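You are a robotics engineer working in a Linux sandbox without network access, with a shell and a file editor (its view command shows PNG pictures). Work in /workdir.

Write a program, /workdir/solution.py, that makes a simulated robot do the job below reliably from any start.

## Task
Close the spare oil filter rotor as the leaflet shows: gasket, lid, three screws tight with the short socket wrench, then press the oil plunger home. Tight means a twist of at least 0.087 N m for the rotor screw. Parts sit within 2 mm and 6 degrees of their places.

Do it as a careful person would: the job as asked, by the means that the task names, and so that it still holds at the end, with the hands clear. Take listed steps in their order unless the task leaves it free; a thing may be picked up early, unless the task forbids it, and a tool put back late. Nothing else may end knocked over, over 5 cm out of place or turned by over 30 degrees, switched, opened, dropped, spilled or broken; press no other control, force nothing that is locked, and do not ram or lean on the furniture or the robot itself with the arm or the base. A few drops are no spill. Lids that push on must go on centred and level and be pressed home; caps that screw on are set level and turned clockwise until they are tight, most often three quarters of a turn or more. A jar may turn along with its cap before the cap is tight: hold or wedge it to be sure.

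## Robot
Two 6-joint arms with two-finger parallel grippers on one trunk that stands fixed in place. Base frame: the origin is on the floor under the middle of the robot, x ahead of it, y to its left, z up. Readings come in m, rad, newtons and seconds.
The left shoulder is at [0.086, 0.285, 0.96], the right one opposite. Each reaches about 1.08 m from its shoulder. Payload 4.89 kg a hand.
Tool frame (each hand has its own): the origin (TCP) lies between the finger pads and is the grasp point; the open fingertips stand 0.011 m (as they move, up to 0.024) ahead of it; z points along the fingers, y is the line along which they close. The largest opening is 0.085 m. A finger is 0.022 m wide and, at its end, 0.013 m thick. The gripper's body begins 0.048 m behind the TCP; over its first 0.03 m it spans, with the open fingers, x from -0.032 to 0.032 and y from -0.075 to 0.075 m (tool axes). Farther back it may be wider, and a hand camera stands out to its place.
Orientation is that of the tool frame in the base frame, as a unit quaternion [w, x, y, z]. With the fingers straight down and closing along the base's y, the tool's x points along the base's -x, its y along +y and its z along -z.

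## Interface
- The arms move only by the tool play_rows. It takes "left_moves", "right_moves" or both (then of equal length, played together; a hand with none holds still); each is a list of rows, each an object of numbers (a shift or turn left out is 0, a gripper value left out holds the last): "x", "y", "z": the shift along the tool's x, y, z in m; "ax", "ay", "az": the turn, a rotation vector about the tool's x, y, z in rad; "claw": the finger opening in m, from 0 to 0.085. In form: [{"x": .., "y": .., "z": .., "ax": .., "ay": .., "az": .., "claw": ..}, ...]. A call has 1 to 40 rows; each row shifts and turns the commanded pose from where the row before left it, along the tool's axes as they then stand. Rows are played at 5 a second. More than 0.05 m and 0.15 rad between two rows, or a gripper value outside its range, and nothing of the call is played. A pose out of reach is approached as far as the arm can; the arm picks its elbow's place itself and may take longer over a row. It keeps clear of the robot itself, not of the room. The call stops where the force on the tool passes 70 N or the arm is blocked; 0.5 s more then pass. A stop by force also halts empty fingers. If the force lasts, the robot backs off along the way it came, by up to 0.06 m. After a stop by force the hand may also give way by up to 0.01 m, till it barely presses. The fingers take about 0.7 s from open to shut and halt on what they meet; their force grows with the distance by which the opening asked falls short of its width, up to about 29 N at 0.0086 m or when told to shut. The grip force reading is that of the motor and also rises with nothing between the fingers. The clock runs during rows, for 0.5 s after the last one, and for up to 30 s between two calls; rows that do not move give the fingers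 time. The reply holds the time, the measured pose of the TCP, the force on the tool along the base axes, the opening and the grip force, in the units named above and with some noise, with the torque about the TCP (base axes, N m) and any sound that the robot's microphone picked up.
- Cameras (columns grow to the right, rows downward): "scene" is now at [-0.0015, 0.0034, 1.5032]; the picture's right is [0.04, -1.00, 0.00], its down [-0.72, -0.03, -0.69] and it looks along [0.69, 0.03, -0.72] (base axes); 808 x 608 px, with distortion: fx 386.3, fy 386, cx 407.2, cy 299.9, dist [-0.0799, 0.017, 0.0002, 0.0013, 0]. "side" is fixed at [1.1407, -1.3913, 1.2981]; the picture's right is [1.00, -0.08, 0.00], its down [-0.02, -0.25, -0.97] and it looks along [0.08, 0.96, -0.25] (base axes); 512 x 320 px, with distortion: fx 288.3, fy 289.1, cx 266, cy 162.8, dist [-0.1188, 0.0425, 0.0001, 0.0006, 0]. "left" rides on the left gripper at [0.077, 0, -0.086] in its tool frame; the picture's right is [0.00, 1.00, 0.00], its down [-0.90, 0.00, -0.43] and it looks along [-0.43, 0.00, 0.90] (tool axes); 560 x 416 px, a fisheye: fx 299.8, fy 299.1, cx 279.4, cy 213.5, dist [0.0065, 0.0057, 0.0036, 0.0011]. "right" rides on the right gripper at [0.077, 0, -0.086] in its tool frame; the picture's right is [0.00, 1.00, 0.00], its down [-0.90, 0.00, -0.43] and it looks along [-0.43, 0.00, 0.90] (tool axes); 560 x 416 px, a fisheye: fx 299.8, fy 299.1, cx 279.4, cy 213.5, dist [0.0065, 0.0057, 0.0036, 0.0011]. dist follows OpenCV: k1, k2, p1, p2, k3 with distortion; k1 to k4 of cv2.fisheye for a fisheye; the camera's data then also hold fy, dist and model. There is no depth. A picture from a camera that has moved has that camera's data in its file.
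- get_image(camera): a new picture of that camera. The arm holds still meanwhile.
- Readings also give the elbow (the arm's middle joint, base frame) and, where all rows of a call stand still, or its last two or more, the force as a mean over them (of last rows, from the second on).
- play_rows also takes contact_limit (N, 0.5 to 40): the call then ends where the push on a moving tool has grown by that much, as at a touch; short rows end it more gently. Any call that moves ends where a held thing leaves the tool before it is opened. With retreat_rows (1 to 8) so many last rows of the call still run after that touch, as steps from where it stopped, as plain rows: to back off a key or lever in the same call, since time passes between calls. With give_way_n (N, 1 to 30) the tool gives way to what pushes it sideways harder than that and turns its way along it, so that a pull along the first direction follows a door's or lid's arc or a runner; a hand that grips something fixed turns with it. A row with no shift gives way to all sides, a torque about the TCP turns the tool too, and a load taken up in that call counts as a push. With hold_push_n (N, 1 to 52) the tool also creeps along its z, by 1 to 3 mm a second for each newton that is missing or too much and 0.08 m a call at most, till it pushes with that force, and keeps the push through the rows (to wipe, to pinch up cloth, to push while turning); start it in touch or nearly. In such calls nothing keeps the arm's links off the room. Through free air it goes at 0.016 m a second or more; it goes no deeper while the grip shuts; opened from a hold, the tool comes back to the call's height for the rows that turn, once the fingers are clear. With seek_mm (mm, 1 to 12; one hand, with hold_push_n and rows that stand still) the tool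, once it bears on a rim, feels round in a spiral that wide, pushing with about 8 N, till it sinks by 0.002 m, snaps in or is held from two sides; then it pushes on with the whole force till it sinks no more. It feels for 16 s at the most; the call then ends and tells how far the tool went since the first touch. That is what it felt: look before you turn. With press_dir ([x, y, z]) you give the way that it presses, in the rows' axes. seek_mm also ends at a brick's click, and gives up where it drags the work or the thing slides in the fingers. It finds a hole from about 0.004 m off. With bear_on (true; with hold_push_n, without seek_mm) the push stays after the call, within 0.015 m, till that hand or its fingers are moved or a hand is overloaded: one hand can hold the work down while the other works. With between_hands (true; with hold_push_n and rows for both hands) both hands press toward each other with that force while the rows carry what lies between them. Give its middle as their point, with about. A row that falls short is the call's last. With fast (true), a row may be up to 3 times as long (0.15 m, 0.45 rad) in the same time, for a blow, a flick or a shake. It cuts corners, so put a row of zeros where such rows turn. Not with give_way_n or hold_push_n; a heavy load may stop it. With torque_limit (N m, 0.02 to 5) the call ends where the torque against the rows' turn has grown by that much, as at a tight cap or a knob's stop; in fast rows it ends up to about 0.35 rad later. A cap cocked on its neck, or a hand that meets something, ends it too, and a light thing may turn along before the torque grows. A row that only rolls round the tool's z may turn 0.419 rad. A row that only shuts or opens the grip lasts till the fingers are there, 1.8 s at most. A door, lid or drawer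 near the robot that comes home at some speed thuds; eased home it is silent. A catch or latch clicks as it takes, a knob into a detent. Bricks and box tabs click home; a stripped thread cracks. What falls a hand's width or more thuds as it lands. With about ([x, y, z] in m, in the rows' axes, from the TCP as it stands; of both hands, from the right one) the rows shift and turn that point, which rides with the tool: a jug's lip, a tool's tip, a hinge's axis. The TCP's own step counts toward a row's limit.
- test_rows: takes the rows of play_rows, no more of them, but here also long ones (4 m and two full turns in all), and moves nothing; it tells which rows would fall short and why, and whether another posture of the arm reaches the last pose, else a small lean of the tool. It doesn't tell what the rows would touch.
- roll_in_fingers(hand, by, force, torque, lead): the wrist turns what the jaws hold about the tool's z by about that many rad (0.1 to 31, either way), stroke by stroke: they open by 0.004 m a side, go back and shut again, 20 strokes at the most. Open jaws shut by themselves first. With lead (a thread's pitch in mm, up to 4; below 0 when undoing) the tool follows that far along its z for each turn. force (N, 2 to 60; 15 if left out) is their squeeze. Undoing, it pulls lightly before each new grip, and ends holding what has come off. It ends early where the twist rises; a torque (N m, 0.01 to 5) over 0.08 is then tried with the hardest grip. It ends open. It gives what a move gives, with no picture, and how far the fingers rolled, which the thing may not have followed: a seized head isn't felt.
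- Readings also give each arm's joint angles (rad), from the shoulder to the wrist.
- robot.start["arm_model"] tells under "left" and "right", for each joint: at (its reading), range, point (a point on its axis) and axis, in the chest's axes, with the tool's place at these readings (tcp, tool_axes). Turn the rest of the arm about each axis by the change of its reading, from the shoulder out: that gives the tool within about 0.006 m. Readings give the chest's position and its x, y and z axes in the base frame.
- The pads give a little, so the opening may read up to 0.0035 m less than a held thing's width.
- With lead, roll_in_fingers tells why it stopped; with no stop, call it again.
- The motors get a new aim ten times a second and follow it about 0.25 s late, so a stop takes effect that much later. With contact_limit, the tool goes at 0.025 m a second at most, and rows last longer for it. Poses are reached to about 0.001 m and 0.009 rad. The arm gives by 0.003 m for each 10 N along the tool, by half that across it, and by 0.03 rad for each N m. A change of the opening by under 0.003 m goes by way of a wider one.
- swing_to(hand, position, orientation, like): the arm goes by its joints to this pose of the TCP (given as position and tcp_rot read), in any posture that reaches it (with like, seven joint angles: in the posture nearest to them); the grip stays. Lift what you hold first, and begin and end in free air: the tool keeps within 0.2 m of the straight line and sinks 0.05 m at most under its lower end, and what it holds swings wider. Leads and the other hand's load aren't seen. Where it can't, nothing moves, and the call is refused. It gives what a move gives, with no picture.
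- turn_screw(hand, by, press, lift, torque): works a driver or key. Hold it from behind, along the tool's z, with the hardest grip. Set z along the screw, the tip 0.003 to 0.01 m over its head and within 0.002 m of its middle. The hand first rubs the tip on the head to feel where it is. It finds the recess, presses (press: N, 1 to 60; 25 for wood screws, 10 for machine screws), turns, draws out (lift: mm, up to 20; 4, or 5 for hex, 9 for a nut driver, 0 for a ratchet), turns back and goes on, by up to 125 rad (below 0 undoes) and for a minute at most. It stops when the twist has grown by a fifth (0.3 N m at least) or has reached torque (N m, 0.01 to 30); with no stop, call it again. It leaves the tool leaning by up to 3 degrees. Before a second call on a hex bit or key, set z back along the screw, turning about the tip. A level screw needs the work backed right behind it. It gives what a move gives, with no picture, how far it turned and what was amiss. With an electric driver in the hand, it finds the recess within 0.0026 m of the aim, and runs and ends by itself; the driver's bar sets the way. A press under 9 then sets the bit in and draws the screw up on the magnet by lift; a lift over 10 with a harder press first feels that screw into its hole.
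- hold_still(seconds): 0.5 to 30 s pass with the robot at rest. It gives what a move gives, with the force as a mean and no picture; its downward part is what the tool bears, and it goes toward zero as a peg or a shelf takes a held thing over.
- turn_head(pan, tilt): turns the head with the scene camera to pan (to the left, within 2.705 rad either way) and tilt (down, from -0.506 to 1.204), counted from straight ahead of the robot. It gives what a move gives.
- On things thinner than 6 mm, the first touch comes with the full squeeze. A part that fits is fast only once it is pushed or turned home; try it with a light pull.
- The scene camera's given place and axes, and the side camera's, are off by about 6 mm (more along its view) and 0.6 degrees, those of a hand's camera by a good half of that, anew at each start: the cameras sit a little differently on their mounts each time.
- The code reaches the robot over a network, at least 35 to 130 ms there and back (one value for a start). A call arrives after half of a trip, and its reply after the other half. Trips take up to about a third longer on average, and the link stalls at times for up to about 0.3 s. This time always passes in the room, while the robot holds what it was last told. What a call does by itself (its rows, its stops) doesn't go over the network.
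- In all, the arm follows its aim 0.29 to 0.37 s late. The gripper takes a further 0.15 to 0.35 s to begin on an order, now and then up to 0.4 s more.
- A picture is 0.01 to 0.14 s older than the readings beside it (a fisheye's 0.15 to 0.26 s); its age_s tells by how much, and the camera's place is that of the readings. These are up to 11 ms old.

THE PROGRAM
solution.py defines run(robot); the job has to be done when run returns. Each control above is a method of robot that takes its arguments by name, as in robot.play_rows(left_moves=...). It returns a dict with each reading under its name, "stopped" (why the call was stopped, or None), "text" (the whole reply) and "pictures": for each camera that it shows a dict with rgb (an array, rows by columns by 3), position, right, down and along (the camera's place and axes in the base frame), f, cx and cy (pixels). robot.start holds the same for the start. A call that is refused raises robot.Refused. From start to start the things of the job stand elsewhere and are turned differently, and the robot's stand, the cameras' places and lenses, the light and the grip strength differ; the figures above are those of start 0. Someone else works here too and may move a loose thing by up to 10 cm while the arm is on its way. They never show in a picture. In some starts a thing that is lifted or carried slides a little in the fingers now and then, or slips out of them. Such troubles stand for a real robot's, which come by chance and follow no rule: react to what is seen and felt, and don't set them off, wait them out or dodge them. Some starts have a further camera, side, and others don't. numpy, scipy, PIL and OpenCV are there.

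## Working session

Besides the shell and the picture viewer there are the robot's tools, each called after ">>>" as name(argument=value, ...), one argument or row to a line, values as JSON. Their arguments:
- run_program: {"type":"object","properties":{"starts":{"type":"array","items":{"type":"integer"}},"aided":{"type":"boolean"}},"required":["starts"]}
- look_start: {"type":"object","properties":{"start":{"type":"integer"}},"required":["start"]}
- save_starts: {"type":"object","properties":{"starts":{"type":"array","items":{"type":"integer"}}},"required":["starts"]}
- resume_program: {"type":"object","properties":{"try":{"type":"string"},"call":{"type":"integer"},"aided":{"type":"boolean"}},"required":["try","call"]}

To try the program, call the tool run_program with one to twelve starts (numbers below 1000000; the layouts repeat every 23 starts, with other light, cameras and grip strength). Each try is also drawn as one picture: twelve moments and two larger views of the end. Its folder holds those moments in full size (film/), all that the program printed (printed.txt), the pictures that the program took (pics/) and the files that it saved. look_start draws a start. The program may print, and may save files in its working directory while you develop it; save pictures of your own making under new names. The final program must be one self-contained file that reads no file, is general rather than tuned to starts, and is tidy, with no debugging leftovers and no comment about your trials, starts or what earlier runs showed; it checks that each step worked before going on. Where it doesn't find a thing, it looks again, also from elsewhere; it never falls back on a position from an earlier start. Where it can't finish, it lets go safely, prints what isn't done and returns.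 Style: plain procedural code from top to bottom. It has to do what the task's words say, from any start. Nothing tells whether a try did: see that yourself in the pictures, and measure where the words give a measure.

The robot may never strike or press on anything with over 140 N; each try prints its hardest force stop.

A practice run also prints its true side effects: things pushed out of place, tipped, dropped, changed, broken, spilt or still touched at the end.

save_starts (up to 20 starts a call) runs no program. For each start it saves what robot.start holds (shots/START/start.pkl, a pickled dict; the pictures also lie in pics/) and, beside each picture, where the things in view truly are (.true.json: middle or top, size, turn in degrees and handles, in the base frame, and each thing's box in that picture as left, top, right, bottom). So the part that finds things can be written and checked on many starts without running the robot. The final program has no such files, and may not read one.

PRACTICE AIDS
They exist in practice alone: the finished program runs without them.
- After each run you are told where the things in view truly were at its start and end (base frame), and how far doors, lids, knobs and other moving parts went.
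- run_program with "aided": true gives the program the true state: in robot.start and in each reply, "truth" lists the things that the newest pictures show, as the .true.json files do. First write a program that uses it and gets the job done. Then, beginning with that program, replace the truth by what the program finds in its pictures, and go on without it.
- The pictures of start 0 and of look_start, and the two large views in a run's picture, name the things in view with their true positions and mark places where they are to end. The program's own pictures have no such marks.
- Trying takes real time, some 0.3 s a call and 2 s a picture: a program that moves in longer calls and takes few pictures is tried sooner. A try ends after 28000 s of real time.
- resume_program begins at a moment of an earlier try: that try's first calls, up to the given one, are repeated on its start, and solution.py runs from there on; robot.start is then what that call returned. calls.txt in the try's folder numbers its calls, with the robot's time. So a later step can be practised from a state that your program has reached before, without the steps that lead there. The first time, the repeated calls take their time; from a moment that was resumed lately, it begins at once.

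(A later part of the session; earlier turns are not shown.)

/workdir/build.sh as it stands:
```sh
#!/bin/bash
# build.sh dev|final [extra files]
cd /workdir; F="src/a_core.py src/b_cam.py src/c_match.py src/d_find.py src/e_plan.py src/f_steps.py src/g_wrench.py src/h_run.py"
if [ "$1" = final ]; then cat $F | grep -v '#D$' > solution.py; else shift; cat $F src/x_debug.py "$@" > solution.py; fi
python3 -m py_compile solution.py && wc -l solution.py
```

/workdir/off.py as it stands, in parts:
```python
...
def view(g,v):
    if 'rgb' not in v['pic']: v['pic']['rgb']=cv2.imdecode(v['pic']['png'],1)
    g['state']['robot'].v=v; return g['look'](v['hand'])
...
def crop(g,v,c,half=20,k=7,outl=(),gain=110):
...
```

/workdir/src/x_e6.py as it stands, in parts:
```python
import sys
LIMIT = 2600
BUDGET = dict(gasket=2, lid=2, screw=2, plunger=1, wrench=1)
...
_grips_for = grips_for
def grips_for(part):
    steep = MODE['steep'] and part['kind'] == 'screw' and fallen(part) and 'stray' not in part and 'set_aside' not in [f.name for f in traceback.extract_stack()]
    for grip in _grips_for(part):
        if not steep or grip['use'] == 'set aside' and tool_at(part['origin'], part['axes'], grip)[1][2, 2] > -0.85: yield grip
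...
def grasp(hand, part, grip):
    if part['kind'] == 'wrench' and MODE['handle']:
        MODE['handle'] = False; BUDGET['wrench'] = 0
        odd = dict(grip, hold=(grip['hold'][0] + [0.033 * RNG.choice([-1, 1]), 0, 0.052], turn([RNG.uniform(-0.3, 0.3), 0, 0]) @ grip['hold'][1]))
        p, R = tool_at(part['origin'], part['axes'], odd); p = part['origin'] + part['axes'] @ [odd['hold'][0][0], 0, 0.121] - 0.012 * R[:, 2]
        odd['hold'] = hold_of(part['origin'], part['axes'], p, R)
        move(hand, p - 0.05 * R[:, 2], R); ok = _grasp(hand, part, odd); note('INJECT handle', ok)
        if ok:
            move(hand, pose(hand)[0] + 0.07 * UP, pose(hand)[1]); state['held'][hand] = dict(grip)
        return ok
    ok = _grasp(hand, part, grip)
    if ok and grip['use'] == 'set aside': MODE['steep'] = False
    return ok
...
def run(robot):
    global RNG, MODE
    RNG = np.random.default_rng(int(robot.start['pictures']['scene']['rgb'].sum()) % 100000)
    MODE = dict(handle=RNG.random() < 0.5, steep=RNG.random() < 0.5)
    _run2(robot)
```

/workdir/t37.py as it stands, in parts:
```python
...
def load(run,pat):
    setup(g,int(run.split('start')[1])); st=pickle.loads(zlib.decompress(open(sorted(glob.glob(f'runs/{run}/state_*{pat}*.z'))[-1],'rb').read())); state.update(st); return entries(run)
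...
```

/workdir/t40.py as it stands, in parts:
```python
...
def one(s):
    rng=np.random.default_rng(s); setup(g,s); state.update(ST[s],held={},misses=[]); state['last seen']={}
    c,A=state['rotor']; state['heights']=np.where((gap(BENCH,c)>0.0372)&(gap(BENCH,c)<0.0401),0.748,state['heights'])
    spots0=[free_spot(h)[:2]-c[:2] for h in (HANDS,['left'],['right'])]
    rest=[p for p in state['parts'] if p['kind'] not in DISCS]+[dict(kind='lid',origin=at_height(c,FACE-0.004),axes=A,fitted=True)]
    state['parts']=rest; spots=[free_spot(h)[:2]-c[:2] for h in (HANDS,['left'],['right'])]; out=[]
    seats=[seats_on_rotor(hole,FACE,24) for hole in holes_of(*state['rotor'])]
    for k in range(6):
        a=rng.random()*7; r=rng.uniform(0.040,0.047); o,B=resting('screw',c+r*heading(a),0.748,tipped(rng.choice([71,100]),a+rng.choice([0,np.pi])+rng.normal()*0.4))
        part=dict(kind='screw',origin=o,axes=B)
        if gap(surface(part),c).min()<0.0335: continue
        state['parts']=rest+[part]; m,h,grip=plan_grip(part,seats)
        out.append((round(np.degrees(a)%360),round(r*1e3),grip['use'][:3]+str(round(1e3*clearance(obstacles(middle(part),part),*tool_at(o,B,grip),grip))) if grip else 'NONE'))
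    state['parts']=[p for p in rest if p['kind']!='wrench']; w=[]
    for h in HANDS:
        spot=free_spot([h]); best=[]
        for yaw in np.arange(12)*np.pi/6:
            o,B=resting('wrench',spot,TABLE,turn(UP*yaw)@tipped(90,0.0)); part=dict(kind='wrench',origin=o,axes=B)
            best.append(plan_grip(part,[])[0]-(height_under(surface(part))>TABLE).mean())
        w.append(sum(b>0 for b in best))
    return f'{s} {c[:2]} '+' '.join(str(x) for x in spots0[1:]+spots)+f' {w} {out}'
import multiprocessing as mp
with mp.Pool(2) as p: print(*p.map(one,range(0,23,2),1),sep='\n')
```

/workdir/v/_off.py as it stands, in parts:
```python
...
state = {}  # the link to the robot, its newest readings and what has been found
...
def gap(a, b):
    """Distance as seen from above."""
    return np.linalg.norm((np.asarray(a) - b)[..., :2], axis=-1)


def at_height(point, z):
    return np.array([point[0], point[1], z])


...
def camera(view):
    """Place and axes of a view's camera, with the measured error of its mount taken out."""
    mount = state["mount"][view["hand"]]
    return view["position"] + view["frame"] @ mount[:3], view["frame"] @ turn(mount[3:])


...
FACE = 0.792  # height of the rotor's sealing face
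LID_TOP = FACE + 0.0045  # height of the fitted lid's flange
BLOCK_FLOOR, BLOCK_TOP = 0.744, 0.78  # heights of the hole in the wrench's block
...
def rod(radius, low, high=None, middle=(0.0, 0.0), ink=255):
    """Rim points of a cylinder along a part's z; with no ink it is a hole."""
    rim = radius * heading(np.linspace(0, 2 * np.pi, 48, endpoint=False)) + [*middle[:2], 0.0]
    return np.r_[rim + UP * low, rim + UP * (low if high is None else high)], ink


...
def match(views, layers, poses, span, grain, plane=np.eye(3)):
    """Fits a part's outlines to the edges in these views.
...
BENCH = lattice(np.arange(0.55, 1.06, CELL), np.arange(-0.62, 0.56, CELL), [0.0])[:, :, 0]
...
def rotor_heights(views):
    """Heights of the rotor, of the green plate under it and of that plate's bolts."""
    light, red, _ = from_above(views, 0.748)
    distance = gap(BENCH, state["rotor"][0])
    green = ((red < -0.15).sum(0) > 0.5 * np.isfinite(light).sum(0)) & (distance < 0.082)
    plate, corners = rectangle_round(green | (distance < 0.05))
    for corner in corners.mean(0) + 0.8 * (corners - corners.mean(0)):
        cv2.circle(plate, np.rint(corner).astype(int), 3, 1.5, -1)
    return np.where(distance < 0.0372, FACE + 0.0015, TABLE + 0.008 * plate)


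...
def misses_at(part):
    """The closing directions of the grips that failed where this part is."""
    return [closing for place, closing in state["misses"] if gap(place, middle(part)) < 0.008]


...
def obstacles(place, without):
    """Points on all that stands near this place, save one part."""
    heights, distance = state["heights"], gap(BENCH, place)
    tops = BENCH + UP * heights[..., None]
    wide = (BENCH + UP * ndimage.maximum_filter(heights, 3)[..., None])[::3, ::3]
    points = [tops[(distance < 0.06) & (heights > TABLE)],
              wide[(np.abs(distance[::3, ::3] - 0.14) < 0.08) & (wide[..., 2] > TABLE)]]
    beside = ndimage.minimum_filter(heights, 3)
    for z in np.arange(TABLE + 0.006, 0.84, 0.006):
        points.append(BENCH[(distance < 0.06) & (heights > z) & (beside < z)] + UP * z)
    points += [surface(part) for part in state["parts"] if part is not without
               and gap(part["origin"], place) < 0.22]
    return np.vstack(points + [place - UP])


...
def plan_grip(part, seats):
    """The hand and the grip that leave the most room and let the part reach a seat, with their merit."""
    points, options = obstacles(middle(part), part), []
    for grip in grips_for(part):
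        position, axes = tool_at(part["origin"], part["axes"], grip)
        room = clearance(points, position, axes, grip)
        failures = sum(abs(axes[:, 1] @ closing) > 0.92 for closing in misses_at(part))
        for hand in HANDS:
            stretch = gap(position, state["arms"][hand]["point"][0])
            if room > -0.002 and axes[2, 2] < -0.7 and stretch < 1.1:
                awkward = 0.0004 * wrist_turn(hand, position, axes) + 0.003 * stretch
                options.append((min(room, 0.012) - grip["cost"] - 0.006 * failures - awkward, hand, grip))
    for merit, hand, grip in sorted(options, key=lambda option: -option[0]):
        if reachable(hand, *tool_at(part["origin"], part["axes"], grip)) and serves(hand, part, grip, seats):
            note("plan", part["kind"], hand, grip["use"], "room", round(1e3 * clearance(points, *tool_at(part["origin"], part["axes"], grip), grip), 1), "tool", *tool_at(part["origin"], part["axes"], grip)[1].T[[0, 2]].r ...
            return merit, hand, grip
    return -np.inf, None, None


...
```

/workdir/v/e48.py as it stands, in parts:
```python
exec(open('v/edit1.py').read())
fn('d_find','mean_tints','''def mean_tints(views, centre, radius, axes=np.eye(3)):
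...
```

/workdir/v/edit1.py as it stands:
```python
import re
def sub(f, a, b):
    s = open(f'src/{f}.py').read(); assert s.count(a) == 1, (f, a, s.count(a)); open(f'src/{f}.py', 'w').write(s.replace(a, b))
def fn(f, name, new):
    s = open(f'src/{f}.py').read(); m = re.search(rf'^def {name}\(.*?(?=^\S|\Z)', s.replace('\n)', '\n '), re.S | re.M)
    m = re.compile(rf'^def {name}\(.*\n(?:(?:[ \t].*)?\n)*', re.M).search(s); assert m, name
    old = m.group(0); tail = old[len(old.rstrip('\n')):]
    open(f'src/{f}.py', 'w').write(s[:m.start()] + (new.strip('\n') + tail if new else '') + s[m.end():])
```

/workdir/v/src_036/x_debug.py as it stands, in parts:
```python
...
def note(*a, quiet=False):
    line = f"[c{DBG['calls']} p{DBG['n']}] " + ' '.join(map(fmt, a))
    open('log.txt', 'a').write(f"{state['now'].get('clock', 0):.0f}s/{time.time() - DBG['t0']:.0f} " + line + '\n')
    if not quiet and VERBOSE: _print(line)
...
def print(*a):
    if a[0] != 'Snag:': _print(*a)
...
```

View /workdir/v/wall.png

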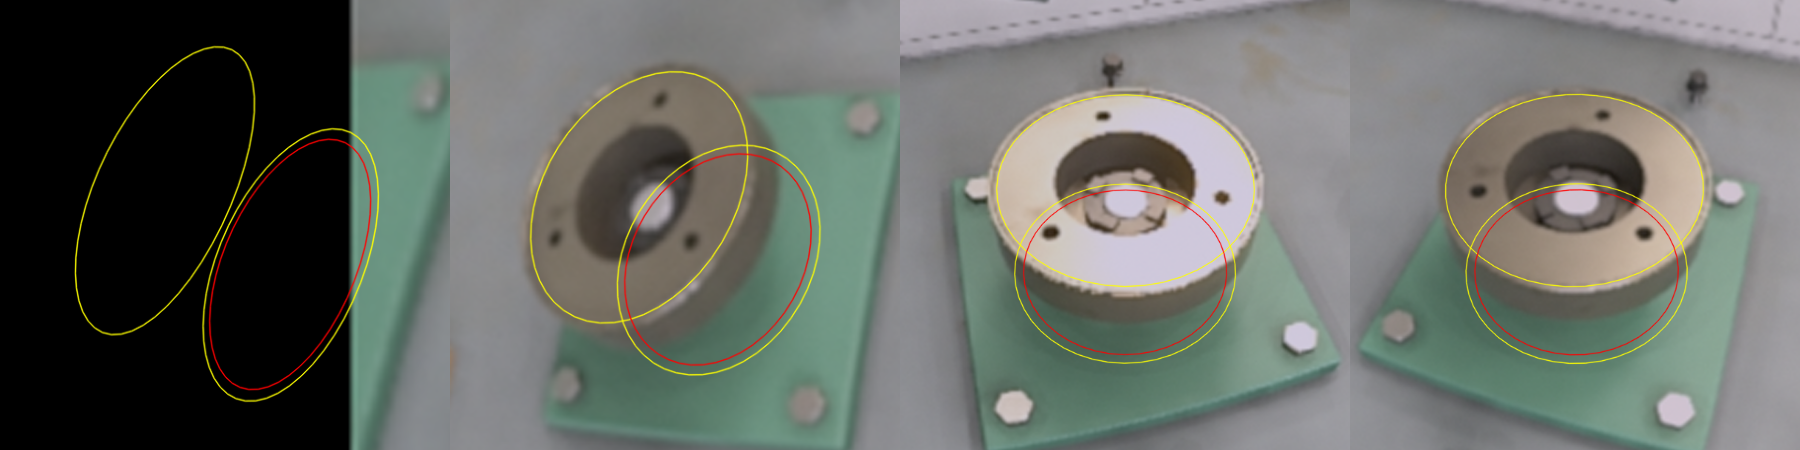

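```bash
cd /workdir; cat > t41.py <<'E'
from t37 import *
ims=[]
for run,idx in (('035_start80',(8,13)),('035_start78',(8,))):
  E=load(run,'fit_screws'); c=state['rotor'][0]
  for i in idx:
    v=view(g,E[i]); d=np.linalg.norm(camera(v)[0]-c); half=int(0.055/d*300)
    ims.append(cv2.resize(crop(g,v,at_height(c,0.775),half,max(1,int(450/half/2+1)),[([(0,[rod(0.039,z)])],at_height(c,0),np.eye(3),col) for z,col in ((0.791,(255,255,0)),(0.776,(255,0,0)),(0.768,(0,0,255)))]),(450,450)))
# lowest-angle views of the rotor among all hand pictures
best=[]
for run in ('036_start41','036_start90'):
  E=load(run,'fit_screws'); c=at_height(state['rotor'][0],0.765)
  for i,e in enumerate(E):
    r=c-e['pic']['position']; d=np.linalg.norm(r)
    if r@e['pic']['along']/d>0.75 and d<0.3: best.append((-r[2]/d,run,i))
for _,run,i in sorted(best)[:1]:
  E=load(run,'fit_screws'); c=at_height(state['rotor'][0],0.765); v=view(g,E[i]); print(_,run,i)
  ims.append(cv2.resize(crop(g,v,c,80,3,[([(0,[rod(0.039,z)])],at_height(c,0),np.eye(3),col) for z,col in ((0.791,(255,255,0)),(0.776,(255,0,0)),(0.768,(0,0,255)))]),(450,450)))
a=np.hstack(ims)[...,::-1]
s=cv2.imread('start0/pics/000_side.png'); import json; J=json.load(open('start0/pics/000_side.json')); r=np.array([0.735,0.07,0.77])-J['position']
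u=J['cx']+J['f']*(r@J['right'])/(r@J['along']); w=J['cy']+J['f']*(r@J['down'])/(r@J['along']); u,w=int(u),int(w)
b=cv2.resize(s[w-20:w+20,u-40:u+40],(900,450),interpolation=cv2.INTER_CUBIC)
sc=cv2.imread('start0/pics/000_scene.png'); b=np.hstack([b,cv2.resize(sc[200:320,350:470],(450,450),interpolation=cv2.INTER_CUBIC),cv2.resize(sc[170:230,365:425],(450,450),interpolation=cv2.INTER_CUBIC)])
cv2.imwrite('v/wall.png',np.vstack([a,b]))
E
python3 t41.py
```

```text
0.4282324082166662 036_start90 21
```

View /workdir/v/wall.png

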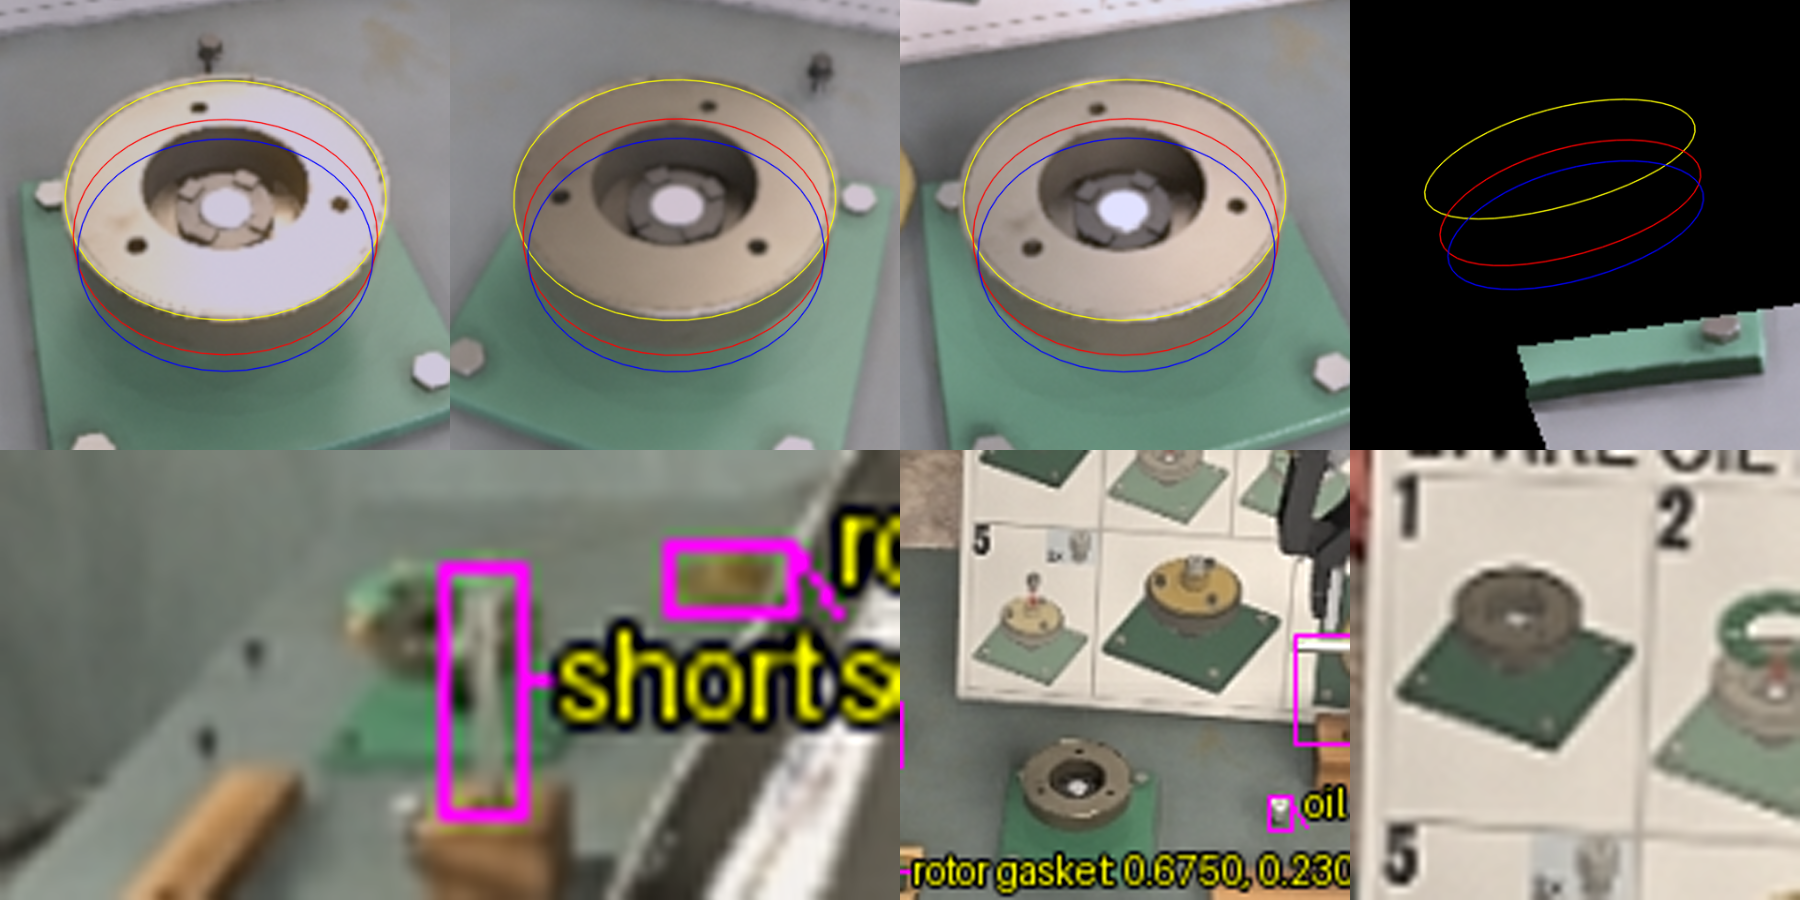

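```bash
cd /workdir; cat > v/e49.py <<'E'
exec(open('v/edit1.py').read())
sub('d_find','np.where(distance < 0.0372, FACE','np.where(distance < 0.0395, FACE')
sub('e_plan','''    beside = ndimage.minimum_filter(heights, 3)
''','''    beside = ndimage.minimum_filter(heights, 3)
    beside[(gap(BENCH, state["rotor"][0]) < 0.04) & (beside < DRUM_FOOT)] = DRUM_FOOT
''')
sub('c_match','''LID_TOP = ''','''DRUM_FOOT = 0.775  # below this height the rotor is only a slim stalk
LID_TOP = ''')
E
python3 v/e49.py; sed -i "s/state\['heights'\]=np.where((gap(BENCH,c)>0.0372)/state['heights']=np.where((gap(BENCH,c)>0.0395)/; s/rng.uniform(0.040,0.047)/rng.uniform(0.038,0.047)/; s/min()<0.0335/min()<0.028/; s/range(0,23,2)/range(0,23,4)/" t40.py; python3 t40.py | sed 's/.*\] \[(/[(/'
```

```text
[(255, 40, 'set-1'), (326, 46, 'set-1'), (218, 46, 'set1'), (344, 38, 'set-2'), (346, 43, 'set1'), (11, 39, 'set-1')]
[(18, 43, 'set-1'), (244, 41, 'set-1'), (350, 43, 'set2'), (173, 45, 'set0'), (29, 46, 'set-1'), (283, 46, 'set1')]
[(131, 47, 'set-1'), (349, 42, 'set0'), (43, 42, 'set-1'), (74, 40, 'set1'), (103, 43, 'set1'), (6, 39, 'set0')]
[(101, 47, 'set1'), (140, 40, 'set-1'), (359, 46, 'set1'), (43, 40, 'set1'), (188, 46, 'set1'), (269, 47, 'set1')]
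[(227, 42, 'set-2'), (249, 38, 'set-1'), (18, 45, 'set-1'), (62, 44, 'set0'), (266, 39, 'set2'), (23, 41, 'set-1')]
[(112, 42, 'set-2'), (164, 39, 'set-2'), (278, 42, 'set-1'), (121, 39, 'set-1'), (326, 38, 'set-2'), (188, 44, 'set1')]
```

```bash
cd /workdir; cat > v/e50.py <<'E'
exec(open('v/edit1.py').read())
sub('e_plan','options.append((min(room, 0.012) - grip["cost"]','options.append((min(3 * room, room, 0.012) - grip["cost"]')
E
python3 v/e50.py; sed -i "s/,grip))) if grip else/,grip)))+' p%.2f'%np.arccos(-tool_at(o,B,grip)[1][2,2]) if grip else/" t40.py;  python3 t40.py | sed 's/.*\] \[(/[(/'
```

```text
[(255, 40, 'set1 p0.20'), (326, 46, 'set-1 p0.45'), (218, 46, 'set1 p0.20'), (344, 38, 'set0 p0.20'), (346, 43, 'set1 p0.00'), (11, 39, 'set1 p0.20')]
[(18, 43, 'set0 p0.20'), (244, 41, 'set-1 p0.20'), (350, 43, 'set2 p0.20'), (173, 45, 'set0 p0.00'), (29, 46, 'set-1 p0.20'), (283, 46, 'set1 p0.20')]
[(131, 47, 'set-1 p0.20'), (349, 42, 'set0 pnan'), (43, 42, 'set1 p0.75'), (74, 40, 'set1 p0.20'), (103, 43, 'set1 pnan'), (6, 39, 'set0 p0.20')]
[(101, 47, 'set1 p0.20'), (140, 40, 'set0 p0.75'), (359, 46, 'set1 p0.00'), (43, 40, 'set1 p0.75'), (188, 46, 'set1 p0.20'), (269, 47, 'set1 p0.20')]
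[(227, 42, 'set-2 pnan'), (249, 38, 'set-1 p0.20'), (18, 45, 'set1 p0.20'), (62, 44, 'set0 p0.75'), (266, 39, 'set2 p0.20'), (23, 41, 'set-1 p0.20')]
[(112, 42, 'set1 p0.75'), (164, 39, 'set0 p0.20'), (278, 42, 'set-1 pnan'), (121, 39, 'set-1 p0.20'), (326, 38, 'set-2 p0.20'), (188, 44, 'set1 pnan')]/workdir/t40.py:17: RuntimeWarning: invalid value encountered in arccos
  out.append((round(np.degrees(a)%360),round(r*1e3),grip['use'][:3]+str(round(1e3*clearance(obstacles(middle(part),part),*tool_at(o,B,grip),grip)))+' p%.2f'%np.arccos(-tool_at(o,B,grip)[1][2,2]) if grip else 'NONE'))
/workdir/t40.py:17: RuntimeWarning: invalid value encountered in arccos
  out.append((round(np.degrees(a)%360),round(r*1e3),grip['use'][:3]+str(round(1e3*clearance(obstacles(middle(part),part),*tool_at(o,B,grip),grip)))+' p%.2f'%np.arccos(-tool_at(o,B,grip)[1][2,2]) if grip else 'NONE'))
```

```bash
cd /workdir; python3 - <<'E'
s=open('src/x_e6.py').read()
s=s.replace("""    steep = MODE['steep']""","""    if part['kind'] == 'gasket':
        yield from (g for g in _grips_for(part) if not (MODE['band'] and 'gasket' in state['last seen'] and not misses_at(part)) or g['width'] < 0.03 or part['origin'][2] > 0.7515)
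        return
    steep = MODE['steep']""")
s=s.replace("""    if ok and grip['use'] == 'set aside': MODE""","""    if ok and part['kind'] == 'gasket' and MODE['flat'] and grip['use'] == 'fit':
        MODE['flat'] = False; note('INJECT flat'); state['held'][hand]['use'] = 'set aside'
    if ok and grip['use'] == 'set aside': MODE""")
s=s.replace("MODE = dict(handle=RNG.random() < 0.5, steep=RNG.random() < 0.5)","MODE = dict(handle=RNG.random() < 0.4, steep=False, band=RNG.random() < 0.35, flat=RNG.random() < 0.3)\n    BUDGET.update(gasket=1 if MODE['flat'] else 2, lid=1, screw=int(RNG.integers(1, 3)), plunger=int(RNG.random() < 0.4), wrench=int(RNG.random() < 0.3)); note('MODE', str(MODE), str(BUDGET))")
s=s.replace("    global RNG, MODE\n","    global RNG, MODE\n    state['now'] = {}\n").replace("LIMIT = 2600","LIMIT = 1700")
open('src/x_e6.py','w').write(s)
E
./build.sh dev src/x_e6.py; cp -r src v/src_037
```

```text
1953 solution.py
```

>>> run_program(
  starts=[43,44,45,46,48,50,51,52,53,54,94,95],
  aided=true,
)

```text
start 43: the program ran to its end; ended at 1701 s after 991 calls; force stops 0; side effects: of screw1 is still touched; picture: runs/037_start43/film.png
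truly, at the start (base frame, m): rotor gasket middle [0.675, 0.13, 0.753], turned -65.0 degrees; rotor lid middle [0.635, 0.013, 0.752], turned 150.0 degrees; rotor screw middle [0.752, 0.064, 0.748], turned 169.0 degrees; rotor screw middle [0.73, -0.357, 0.748], turned -121.0 degrees; oil plunger middle [0.744, -0.177, 0.751], turned 5.0 degrees; wing nut middle [0.735, -0.62, 0.851], turned -90.0 degrees; short socket wrench middle [0.8, -0.23, 0.807], turned 0.0 degrees; clogged air filter middle [0.79, -0.455, 0.775], turned -90.0 degrees; air cleaner cover middle [0.735, -0.62, 0.814], turned -90.0 degrees; oil filter leaflet middle [0.948, -0.022, 0.873], turned -85.0 degrees
truly, at the end (base frame, m): rotor gasket middle [0.735, -0.03, 0.793], turned -90.0 degrees; rotor lid middle [0.735, -0.03, 0.8], turned 151.0 degrees; rotor screw middle [0.814, -0.154, 0.745], turned -97.0 degrees; rotor screw middle [0.763, -0.03, 0.8], turned -105.0 degrees; rotor screw middle [0.721, -0.054, 0.8], turned 76.0 degrees; oil plunger middle [0.744, -0.177, 0.751], turned 5.0 degrees; short socket wrench middle [0.8, -0.23, 0.807], turned 0.0 degrees; oil filter leaflet middle [0.948, -0.022, 0.873], turned -85.0 degrees; clogged air filter middle [0.79, -0.455, 0.775], turned -90.0 degrees
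QUIT time
4 snags

start 44: the program ran to its end; ended at 859 s after 498 calls; force stops 0; side effects: none; picture: runs/037_start44/film.png
truly, at the start (base frame, m): rotor gasket middle [0.675, 0.18, 0.753], turned -65.0 degrees; rotor lid middle [0.794, 0.183, 0.752], turned -16.0 degrees; rotor screw middle [0.757, -0.096, 0.748], turned -160.0 degrees; rotor screw middle [0.715, -0.072, 0.748], turned 178.0 degrees; oil plunger middle [0.817, -0.09, 0.751], turned -126.0 degrees; short socket wrench middle [0.8, -0.18, 0.807], turned 0.0 degrees; oil filter leaflet middle [0.976, 0.02, 0.873], turned -90.0 degrees
truly, at the end (base frame, m): rotor gasket middle [0.735, 0.021, 0.793], turned 30.0 degrees; rotor lid middle [0.735, 0.021, 0.8], turned 30.0 degrees; rotor screw middle [0.763, 0.02, 0.8], turned -14.0 degrees; rotor screw middle [0.721, -0.004, 0.8], turned -180.0 degrees; rotor screw middle [0.721, 0.044, 0.8], turned 89.0 degrees; oil plunger middle [0.735, 0.021, 0.813], turned 129.0 degrees; wing nut middle [0.735, -0.57, 0.851], turned -90.0 degrees; air cleaner cover middle [0.735, -0.57, 0.814], turned -90.0 degrees; clogged air filter middle [0.79, -0.405, 0.775], turned -90.0 degrees; air cleaner leaflet middle [0.976, -0.57, 0.873], turned -90.0 degrees; short socket wrench middle [0.85, -0.125, 0.758], turned 73.0 degrees; red scrap tray middle [0.735, -0.755, 0.756], turned -90.0 degrees
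The rotor is closed.
7 snags

start 45: the program ran to its end; ended at 1702 s after 986 calls; force stops 0; side effects: none; picture: runs/037_start45/film.png
truly, at the start (base frame, m): rotor gasket middle [0.675, 0.08, 0.753], turned -65.0 degrees; rotor lid middle [0.795, 0.156, 0.752], turned -167.0 degrees; rotor screw middle [0.623, -0.083, 0.748], turned 29.0 degrees; rotor screw middle [0.752, -0.209, 0.748], turned -142.0 degrees; rotor screw middle [0.769, -0.382, 0.748], turned -166.0 degrees; oil plunger middle [0.647, -0.359, 0.751], turned 21.0 degrees; short socket wrench middle [0.8, -0.28, 0.807], turned 0.0 degrees; clogged air filter middle [0.79, -0.505, 0.775], turned -90.0 degrees; wing nut middle [0.735, -0.67, 0.851], turned -90.0 degrees; air cleaner cover middle [0.735, -0.67, 0.814], turned -90.0 degrees
truly, at the end (base frame, m): rotor gasket middle [0.764, 0.061, 0.741], turned 64.0 degrees; rotor lid middle [0.795, 0.156, 0.752], turned -167.0 degrees; rotor screw middle [0.623, -0.083, 0.748], turned 29.0 degrees; rotor screw middle [0.752, -0.209, 0.748], turned -142.0 degrees; rotor screw middle [0.769, -0.382, 0.748], turned -166.0 degrees; oil plunger middle [0.647, -0.359, 0.751], turned 21.0 degrees; oil filter leaflet middle [0.976, -0.08, 0.873], turned -90.0 degrees; short socket wrench middle [0.8, -0.28, 0.807], turned 0.0 degrees; clogged air filter middle [0.79, -0.505, 0.775], turned -90.0 degrees; wing nut middle [0.735, -0.67, 0.851], turned -90.0 degrees; air cleaner cover middle [0.735, -0.67, 0.814], turned -90.0 degrees
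QUIT time
4 snags

start 46: the program ran to its end; ended at 710 s after 366 calls; force stops 0; side effects: none; picture: runs/037_start46/film.png
truly, at the start (base frame, m): rotor gasket middle [0.675, 0.23, 0.753], turned -65.0 degrees; rotor lid middle [0.83, 0.254, 0.752], turned -74.0 degrees; rotor screw middle [0.613, 0.144, 0.748], turned -158.0 degrees; rotor screw middle [0.764, -0.12, 0.748], turned 34.0 degrees; rotor screw middle [0.627, 0.026, 0.748], turned 7.0 degrees; oil plunger middle [0.747, -0.076, 0.751], turned -95.0 degrees; short socket wrench middle [0.8, -0.13, 0.807], turned 0.0 degrees; clogged air filter middle [0.79, -0.355, 0.775], turned -90.0 degrees
truly, at the end (base frame, m): rotor gasket middle [0.735, 0.07, 0.793], turned 32.0 degrees; rotor lid middle [0.735, 0.07, 0.8], turned -90.0 degrees; rotor screw middle [0.721, 0.094, 0.8], turned -172.0 degrees; rotor screw middle [0.721, 0.046, 0.8], turned 56.0 degrees; rotor screw middle [0.763, 0.07, 0.8], turned -80.0 degrees; oil plunger middle [0.805, -0.054, 0.748], turned -69.0 degrees; short socket wrench middle [0.8, -0.13, 0.807], turned 2.0 degrees; oil filter leaflet middle [0.957, -0.039, 0.873], turned -94.0 degrees; clogged air filter middle [0.79, -0.355, 0.775], turned -90.0 degrees; wing nut middle [0.735, -0.52, 0.851], turned -90.0 degrees; air cleaner leaflet middle [0.976, -0.52, 0.873], turned -90.0 degrees; air cleaner cover middle [0.735, -0.52, 0.814], turned -90.0 degrees
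QUIT lost plunger
2 snags

start 48: the program ran to its end; ended at 1071 s after 535 calls; force stops 0; side effects: none; picture: runs/037_start48/film.png
truly, at the start (base frame, m): rotor gasket middle [0.675, 0.23, 0.753], turned -65.0 degrees; rotor lid middle [0.804, 0.284, 0.752], turned -92.0 degrees; rotor screw middle [0.672, 0.149, 0.748], turned -121.0 degrees; oil plunger middle [0.717, -0.072, 0.751], turned 164.0 degrees; short socket wrench middle [0.8, -0.13, 0.807], turned 0.0 degrees; clogged air filter middle [0.79, -0.355, 0.775], turned -90.0 degrees
truly, at the end (base frame, m): rotor gasket middle [0.736, 0.07, 0.793], turned 32.0 degrees; rotor lid middle [0.735, 0.071, 0.8], turned -90.0 degrees; rotor screw middle [0.763, 0.07, 0.8], turned 119.0 degrees; rotor screw middle [0.721, 0.046, 0.8], turned 120.0 degrees; rotor screw middle [0.721, 0.094, 0.8], turned -179.0 degrees; oil plunger middle [0.735, 0.071, 0.813], turned -166.0 degrees; wing nut middle [0.735, -0.52, 0.851], turned -90.0 degrees; air cleaner cover middle [0.735, -0.52, 0.814], turned -90.0 degrees; clogged air filter middle [0.79, -0.355, 0.775], turned -90.0 degrees; short socket wrench middle [0.8, -0.131, 0.807], turned 2.0 degrees; red scrap tray middle [0.735, -0.705, 0.756], turned -90.0 degrees; air cleaner leaflet middle [0.976, -0.52, 0.873], turned -90.0 degrees
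The rotor is closed.
4 snags

start 50: the program ran to its end; ended at 698 s after 410 calls; force stops 0; side effects: none; picture: runs/037_start50/film.png
truly, at the start (base frame, m): rotor gasket middle [0.675, 0.23, 0.753], turned -65.0 degrees; rotor lid middle [0.827, 0.225, 0.752], turned -158.0 degrees; rotor screw middle [0.811, -0.014, 0.748], turned 24.0 degrees; rotor screw middle [0.638, 0.053, 0.748], turned -15.0 degrees; rotor screw middle [0.615, -0.197, 0.748], turned 36.0 degrees; oil plunger middle [0.759, -0.05, 0.751], turned 111.0 degrees; short socket wrench middle [0.8, -0.13, 0.807], turned 0.0 degrees
truly, at the end (base frame, m): rotor gasket middle [0.735, 0.071, 0.793], turned 31.0 degrees; rotor lid middle [0.735, 0.07, 0.8], turned 149.0 degrees; rotor screw middle [0.721, 0.094, 0.8], turned -44.0 degrees; rotor screw middle [0.763, 0.07, 0.8], turned 15.0 degrees; oil plunger middle [0.759, -0.05, 0.751], turned 111.0 degrees; wing nut middle [0.735, -0.52, 0.851], turned -90.0 degrees; air cleaner cover middle [0.735, -0.52, 0.814], turned -90.0 degrees; short socket wrench middle [0.8, -0.13, 0.807], turned 0.0 degrees; clogged air filter middle [0.79, -0.355, 0.775], turned -90.0 degrees; oil filter leaflet middle [0.95, -0.066, 0.873], turned -94.0 degrees; red scrap tray middle [0.735, -0.705, 0.756], turned -90.0 degrees; air cleaner leaflet middle [0.976, -0.52, 0.873], turned -90.0 degrees
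QUIT lost screw
6 snags

start 51: the program ran to its end; ended at 1702 s after 1024 calls; force stops 0; side effects: none; picture: runs/037_start51/film.png
truly, at the start (base frame, m): rotor gasket middle [0.675, 0.23, 0.753], turned -65.0 degrees; rotor lid middle [0.79, 0.198, 0.752], turned 78.0 degrees; rotor screw middle [0.72, -0.024, 0.748], turned 100.0 degrees; rotor screw middle [0.727, -0.217, 0.748], turned -37.0 degrees; rotor screw middle [0.647, 0.039, 0.748], turned 126.0 degrees; oil plunger middle [0.741, -0.063, 0.751], turned 47.0 degrees; short socket wrench middle [0.8, -0.13, 0.807], turned 0.0 degrees; clogged air filter middle [0.79, -0.355, 0.775], turned -90.0 degrees
truly, at the end (base frame, m): rotor gasket middle [0.773, 0.279, 0.741], turned 114.0 degrees; rotor lid middle [0.79, 0.198, 0.752], turned 78.0 degrees; rotor screw middle [0.72, -0.024, 0.748], turned 100.0 degrees; rotor screw middle [0.727, -0.217, 0.748], turned -37.0 degrees; rotor screw middle [0.647, 0.039, 0.748], turned 126.0 degrees; oil plunger middle [0.741, -0.063, 0.751], turned 47.0 degrees; clogged air filter middle [0.79, -0.355, 0.775], turned -90.0 degrees; oil filter leaflet middle [0.976, 0.07, 0.873], turned -90.0 degrees; short socket wrench middle [0.8, -0.13, 0.807], turned 0.0 degrees; wing nut middle [0.735, -0.52, 0.851], turned -90.0 degrees; air cleaner cover middle [0.735, -0.52, 0.814], turned -90.0 degrees; air cleaner leaflet middle [0.976, -0.52, 0.873], turned -90.0 degrees
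QUIT time
4 snags

start 52: the program ran to its end; ended at 426 s after 268 calls; force stops 0; side effects: none; picture: runs/037_start52/film.png
truly, at the start (base frame, m): rotor gasket middle [0.675, 0.18, 0.753], turned -65.0 degrees; rotor lid middle [0.795, 0.184, 0.752], turned -147.0 degrees; rotor screw middle [0.783, -0.076, 0.748], turned -13.0 degrees; rotor screw middle [0.626, 0.101, 0.748], turned 16.0 degrees; rotor screw middle [0.641, -0.045, 0.748], turned -133.0 degrees; oil plunger middle [0.675, -0.008, 0.752], turned -142.0 degrees; short socket wrench middle [0.8, -0.18, 0.807], turned 0.0 degrees; clogged air filter middle [0.79, -0.405, 0.775], turned -90.0 degrees; wing nut middle [0.735, -0.57, 0.851], turned -90.0 degrees; oil filter leaflet middle [0.976, 0.02, 0.873], turned -90.0 degrees
truly, at the end (base frame, m): rotor gasket middle [0.735, 0.02, 0.793], turned 30.0 degrees; rotor lid middle [0.735, 0.02, 0.8], turned -90.0 degrees; rotor screw middle [0.721, -0.004, 0.8], turned 61.0 degrees; rotor screw middle [0.694, 0.063, 0.76], turned 26.0 degrees; rotor screw middle [0.763, 0.02, 0.8], turned -165.0 degrees; oil plunger middle [0.675, -0.008, 0.752], turned -142.0 degrees; wing nut middle [0.735, -0.57, 0.851], turned -90.0 degrees; short socket wrench middle [0.8, -0.18, 0.807], turned 0.0 degrees; oil filter leaflet middle [0.976, 0.02, 0.873], turned -90.0 degrees; air cleaner cover middle [0.735, -0.57, 0.814], turned -90.0 degrees; clogged air filter middle [0.79, -0.405, 0.775], turned -90.0 degrees; air cleaner leaflet middle [0.976, -0.57, 0.873], turned -90.0 degrees; red scrap tray middle [0.735, -0.755, 0.756], turned -90.0 degrees
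QUIT lost screw
3 snags

start 53: the program ran to its end; ended at 918 s after 500 calls; force stops 0; side effects: none; picture: runs/037_start53/film.png
truly, at the start (base frame, m): rotor gasket middle [0.675, 0.08, 0.753], turned -65.0 degrees; rotor lid middle [0.813, 0.156, 0.752], turned -149.0 degrees; rotor screw middle [0.617, -0.036, 0.748], turned 2.0 degrees; oil plunger middle [0.651, -0.427, 0.751], turned -85.0 degrees; short socket wrench middle [0.8, -0.28, 0.807], turned 0.0 degrees; clogged air filter middle [0.79, -0.505, 0.775], turned -90.0 degrees
truly, at the end (base frame, m): rotor gasket middle [0.735, -0.081, 0.793], turned -90.0 degrees; rotor lid middle [0.735, -0.08, 0.8], turned -90.0 degrees; rotor screw middle [0.763, -0.08, 0.8], turned 15.0 degrees; rotor screw middle [0.721, -0.056, 0.8], turned 16.0 degrees; rotor screw middle [0.721, -0.104, 0.8], turned -120.0 degrees; oil plunger middle [0.735, -0.08, 0.813], turned -56.0 degrees; short socket wrench middle [0.801, -0.28, 0.807], turned 2.0 degrees; clogged air filter middle [0.79, -0.505, 0.775], turned -90.0 degrees; wing nut middle [0.735, -0.67, 0.851], turned -90.0 degrees; air cleaner cover middle [0.735, -0.67, 0.814], turned -90.0 degrees
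The rotor is closed.
5 snags

start 54: the program ran to its end; ended at 601 s after 353 calls; force stops 0; side effects: none; picture: runs/037_start54/film.png
truly, at the start (base frame, m): rotor gasket middle [0.675, 0.13, 0.753], turned -65.0 degrees; rotor lid middle [0.795, 0.147, 0.752], turned 8.0 degrees; rotor screw middle [0.631, 0.22, 0.748], turned 118.0 degrees; rotor screw middle [0.647, -0.353, 0.748], turned 152.0 degrees; rotor screw middle [0.733, -0.138, 0.748], turned -131.0 degrees; oil plunger middle [0.777, -0.113, 0.751], turned -23.0 degrees; short socket wrench middle [0.8, -0.23, 0.807], turned 0.0 degrees; clogged air filter middle [0.79, -0.455, 0.775], turned -90.0 degrees; wing nut middle [0.735, -0.62, 0.851], turned -90.0 degrees; oil filter leaflet middle [0.976, -0.03, 0.873], turned -90.0 degrees; air cleaner cover middle [0.735, -0.62, 0.814], turned -90.0 degrees
truly, at the end (base frame, m): rotor gasket middle [0.735, -0.03, 0.793], turned 31.0 degrees; rotor lid middle [0.735, -0.03, 0.8], turned 30.0 degrees; rotor screw middle [0.721, -0.006, 0.8], turned 89.0 degrees; rotor screw middle [0.763, -0.03, 0.8], turned 135.0 degrees; rotor screw middle [0.721, -0.054, 0.8], turned -82.0 degrees; oil plunger middle [0.766, -0.115, 0.748], turned 38.0 degrees; short socket wrench middle [0.8, -0.23, 0.807], turned 6.0 degrees; oil filter leaflet middle [0.976, -0.03, 0.873], turned -90.0 degrees; clogged air filter middle [0.79, -0.455, 0.775], turned -90.0 degrees
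QUIT lost plunger
4 snags

start 94: the program ran to its end; ended at 1063 s after 570 calls; force stops 0; side effects: none; picture: runs/037_start94/film.png
truly, at the start (base frame, m): rotor gasket middle [0.675, 0.23, 0.753], turned -65.0 degrees; rotor lid middle [0.804, 0.284, 0.752], turned -92.0 degrees; rotor screw middle [0.672, 0.149, 0.748], turned -121.0 degrees; rotor screw middle [0.764, -0.13, 0.748], turned -147.0 degrees; oil plunger middle [0.717, -0.072, 0.751], turned 164.0 degrees; short socket wrench middle [0.8, -0.13, 0.807], turned 0.0 degrees; clogged air filter middle [0.79, -0.355, 0.775], turned -90.0 degrees; wing nut middle [0.735, -0.52, 0.851], turned -90.0 degrees; air cleaner cover middle [0.735, -0.52, 0.814], turned -90.0 degrees
truly, at the end (base frame, m): rotor gasket middle [0.735, 0.07, 0.793], turned 31.0 degrees; rotor lid middle [0.736, 0.07, 0.8], turned -90.0 degrees; rotor screw middle [0.763, 0.07, 0.8], turned -75.0 degrees; rotor screw middle [0.721, 0.046, 0.8], turned -60.0 degrees; rotor screw middle [0.721, 0.094, 0.8], turned -180.0 degrees; oil plunger middle [0.736, 0.07, 0.813], turned -166.0 degrees; wing nut middle [0.735, -0.52, 0.851], turned -90.0 degrees; air cleaner cover middle [0.735, -0.52, 0.814], turned -90.0 degrees; clogged air filter middle [0.79, -0.355, 0.775], turned -90.0 degrees; short socket wrench middle [0.8, -0.13, 0.807], turned 2.0 degrees; red scrap tray middle [0.735, -0.705, 0.756], turned -90.0 degrees; air cleaner leaflet middle [0.976, -0.52, 0.873], turned -90.0 degrees
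The rotor is closed.
5 snags

start 95: the program ran to its end; ended at 1702 s after 920 calls; force stops 0; side effects: none; picture: runs/037_start95/film.png
truly, at the start (base frame, m): rotor gasket middle [0.675, 0.13, 0.753], turned -65.0 degrees; rotor lid middle [0.801, 0.117, 0.752], turned -84.0 degrees; rotor screw middle [0.746, -0.147, 0.748], turned -56.0 degrees; rotor screw middle [0.731, -0.11, 0.748], turned 94.0 degrees; oil plunger middle [0.651, -0.025, 0.751], turned 24.0 degrees; short socket wrench middle [0.8, -0.23, 0.807], turned 0.0 degrees; clogged air filter middle [0.79, -0.455, 0.775], turned -90.0 degrees; wing nut middle [0.735, -0.62, 0.851], turned -90.0 degrees; air cleaner cover middle [0.735, -0.62, 0.814], turned -90.0 degrees; air cleaner leaflet middle [0.976, -0.62, 0.873], turned -90.0 degrees
truly, at the end (base frame, m): rotor gasket middle [0.735, -0.03, 0.793], turned 30.0 degrees; rotor lid middle [0.735, -0.03, 0.8], turned -89.0 degrees; rotor screw middle [0.721, -0.006, 0.8], turned -74.0 degrees; rotor screw middle [0.763, -0.03, 0.8], turned -108.0 degrees; rotor screw middle [0.721, -0.054, 0.8], turned 1.0 degrees; oil plunger middle [0.664, -0.04, 0.748], turned 32.0 degrees; short socket wrench middle [0.662, 0.014, 0.747], turned -23.0 degrees; wing nut middle [0.735, -0.62, 0.851], turned -90.0 degrees; clogged air filter middle [0.79, -0.455, 0.775], turned -90.0 degrees; oil filter leaflet middle [0.966, 0.065, 0.873], turned -93.0 degrees; air cleaner cover middle [0.735, -0.62, 0.814], turned -90.0 degrees; air cleaner leaflet middle [0.976, -0.62, 0.873], turned -90.0 degrees
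QUIT time
17 snags
```

```bash
cd /workdir; cat > gl.sh <<'E'
#!/bin/bash
# gl.sh dir from to [extra-exclude]: log between calls
awk -v a=$2 -v b=$3 '{match($0,/\[c[0-9]+/); c=substr($0,RSTART+2,RLENGTH-2)+0; if(c>=a&&c<=b) print}' runs/$1/log.txt | grep -v -E "candidate|settle|on edge|lean\?|carry |] rotor ${4:+|$4}" | sed -E 's/^[0-9]+s\/[0-9]+ //; s/; the commanded.*//; s/stopped stopped in/stop/; s/the force on the tool changed by as much as was asked/touch/; s/truth-est //' | cut -c1-150
E
chmod +x gl.sh; ./gl.sh 037_start45 49 260 "stop|before" | head -50;  ./gl.sh 037_start51 49 200 "stop|before" | head -36
```

```text
[c49 p21] done study_bench
[c49 p21] plan gasket left fit room 10.6 tool [0.08,1.0,0.0] [0.0,0.0,-1.0]
[c52 p22] still_there gasket [0.17,-0.22] 0.57
[c59 p22] shut gasket 74.0 [0.27,-0.08,-0.2]
[c63 p22] INJECT gasket at [0.7142,-0.025,0.8392] row 5 of 12 opening 0.0001
[c63 p22] SNAG fit_gasket injected slip
[c78 p25] search gasket [0.6984,0.0047,0.752] [0.0,0.0,1.0] 0.5737 False
[c78 p25] check gasket found [-0.36,-0.66,0.25] tilt 0 yaw -18.0 72.2 [0.698,0.004,0.753]
[c78 p25] plan gasket left fit room 18.5 tool [-0.21,0.98,0.0] [0.0,0.0,-1.0]
[c81 p26] still_there gasket [-0.16,-0.2] 0.51
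[c88 p26] shut gasket 72.8 [-0.53,0.16,0.3]
[c92 p26] INJECT gasket at [0.7231,-0.05,0.8409] row 1 of 6 opening 0.0001
[c92 p26] SNAG fit_gasket injected slip
[c107 p29] search gasket [0.7133,-0.024,0.766] [-0.28,0.75,0.6] 0.3663 False
[c107 p29] check gasket found [-1.1,-1.52,2.58] tilt 52 yaw 8.0 -162.1 [0.712,-0.025,0.769]
[c107 p29] plan gasket left set aside room 8.6 tool [-0.45,0.89,-0.0] [-0.12,-0.06,-0.99]
[c110 p30] still_there gasket [0.29,-2.2] 0.2
[c115 p30] shut gasket 72.9 [-0.59,0.19,-0.55]
[c115 p30] plan gasket left set aside room 26.8 tool [-0.45,0.89,-0.0] [-0.12,-0.06,-0.99]
[c115 p30] plan gasket left set aside room 25.8 tool [-0.84,0.55,-0.0] [-0.08,-0.12,-0.99]
[c115 p30] plan gasket left set aside room 13.0 tool [-0.98,0.21,-0.0] [0.01,0.07,-1.0]
[c115 p30] plan gasket right set aside room 31.0 tool [-0.89,-0.45,-0.0] [0.06,-0.12,-0.99]
[c115 p30] plan gasket right set aside room 25.1 tool [-0.78,-0.62,-0.0] [-0.17,0.21,-0.96]
[c115 p30] plan gasket right set aside room 31.3 tool [-0.37,-0.93,-0.0] [-0.25,0.1,-0.96]
[c115 p30] plan gasket left set aside room 17.8 tool [-0.45,0.89,0.0] [0.12,0.06,-0.99]
[c115 p30] plan gasket left set aside room 28.8 tool [-0.74,0.67,0.0] [-0.05,-0.05,-1.0]
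[c115 p30] plan gasket left set aside room 23.8 tool [-0.93,0.37,0.0] [-0.1,-0.25,-0.96]
[c115 p30] plan gasket right set aside room 21.3 tool [-0.89,-0.45,0.0] [-0.06,0.12,-0.99]
[c115 p30] plan gasket right set aside room 27.8 tool [-0.78,-0.62,0.0] [0.17,-0.21,-0.96]
[c115 p30] plan gasket right set aside room 16.5 tool [-0.37,-0.93,0.0] [0.25,-0.1,-0.96]
[c121 p30] set aside gasket [0.7706,0.0459,0.7695]
[c130 p33] search gasket [0.784,0.0451,0.74] [0.0,0.0,1.0] 0.5737 False
[c130 p33] check gasket found [-1.0,-1.1,0.25] tilt 0 yaw 64.0 33.8 [0.783,0.044,0.741]
[c130 p33] plan gasket left fit room 14.5 tool [-0.98,0.19,0.0] [0.0,0.0,-1.0]
[c133 p34] still_there gasket [-3.23,4.8] 0.01
[c143 p37] search gasket [0.7583,0.062,0.74] [0.0,0.0,1.0] 0.5649 False
[c143 p37] check gasket found [-0.32,-0.99,0.25] tilt 0 yaw 64.0 34.3 [0.758,0.061,0.741]
[c143 p37] plan gasket left fit room 13.6 tool [-1.0,-0.08,0.0] [0.0,0.0,-1.0]
[c146 p38] still_there gasket [-0.43,-0.45] 0.55
[c150 p38] shut gasket 69.5 [-0.17,-0.24,-2.8]
[c161 p41] search gasket [0.7585,0.062,0.74] [0.0,0.0,1.0] 0.5737 False
[c161 p41] check gasket found [-0.47,-1.03,0.25] tilt 0 yaw 64.0 33.8 [0.758,0.061,0.741]
[c161 p41] plan gasket right fit room 18.6 tool [-0.83,-0.56,0.0] [0.0,0.0,-1.0]
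[c164 p42] still_there gasket [0.03,-0.07] 0.54
[c171 p42] shut gasket 69.1 [-0.05,-0.31,-2.4]
[c182 p45] search gasket [0.7605,0.0598,0.74] [0.0,0.0,1.0] 0.5718 False
[c182 p45] check gasket found [-0.5,-0.82,0.25] tilt 0 yaw 64.0 33.8 [0.76,0.059,0.741]
[c182 p45] plan gasket left fit room 13.0 tool [-0.75,0.66,0.0] [0.0,0.0,-1.0]
[c185 p46] still_there gasket [-0.18,-0.17] 0.55
[c189 p46] shut gasket 69.5 [-0.02,-0.08,-2.8]
[c49 p21] done study_bench
[c49 p21] plan gasket left fit room 10.4 tool [0.08,1.0,0.0] [0.0,0.0,-1.0]
[c52 p22] still_there gasket [0.77,0.44] 0.54
[c57 p22] shut gasket 74.2 [-0.45,0.31,-0.3]
[c61 p22] INJECT gasket at [0.6939,0.1765,0.8399] row 1 of 12 opening 0.0001
[c61 p22] SNAG fit_gasket injected slip
[c76 p25] search gasket [0.7004,0.2108,0.752] [0.34,-0.0,0.94] 0.5415 False
[c76 p25] check gasket found [1.38,0.16,-0.75] tilt 19 yaw -48.0 45.4 [0.702,0.211,0.752]
[c76 p25] plan gasket left fit room 8.9 tool [-0.71,0.7,-0.0] [-0.17,-0.18,-0.97]
[c79 p26] still_there gasket [0.59,0.1] 0.51
[c83 p26] shut gasket 72.8 [0.12,0.2,-0.01]
[c87 p26] INJECT gasket at [0.7284,0.0784,0.8394] row 9 of 13 opening 0.0
[c87 p26] SNAG fit_gasket injected slip
[c143 p46] search gasket [0.7268,0.1112,0.7781] [-0.18,0.91,0.38] 0.3394 False
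[c143 p46] check gasket found [0.36,-0.85,3.58] tilt 66 yaw 11.0 -167.8 [0.727,0.111,0.782]
[c143 p46] plan gasket left set aside room 7.0 tool [-0.21,0.98,-0.0] [-0.05,-0.01,-1.0]
[c146 p47] still_there gasket [-0.56,-3.07] 0.48
[c197 p67] search gasket [0.7268,0.1111,0.7772] [-0.18,0.9,0.39] 0.3358 False
[c197 p67] check gasket found [0.35,-0.82,4.48] tilt 66 yaw 11.0 -167.0 [0.727,0.111,0.782]
[c197 p67] plan gasket left set aside room 6.5 tool [-0.13,0.99,-0.0] [0.17,0.02,-0.99]
[c200 p68] still_there gasket [0.79,-4.53] 0.45
```

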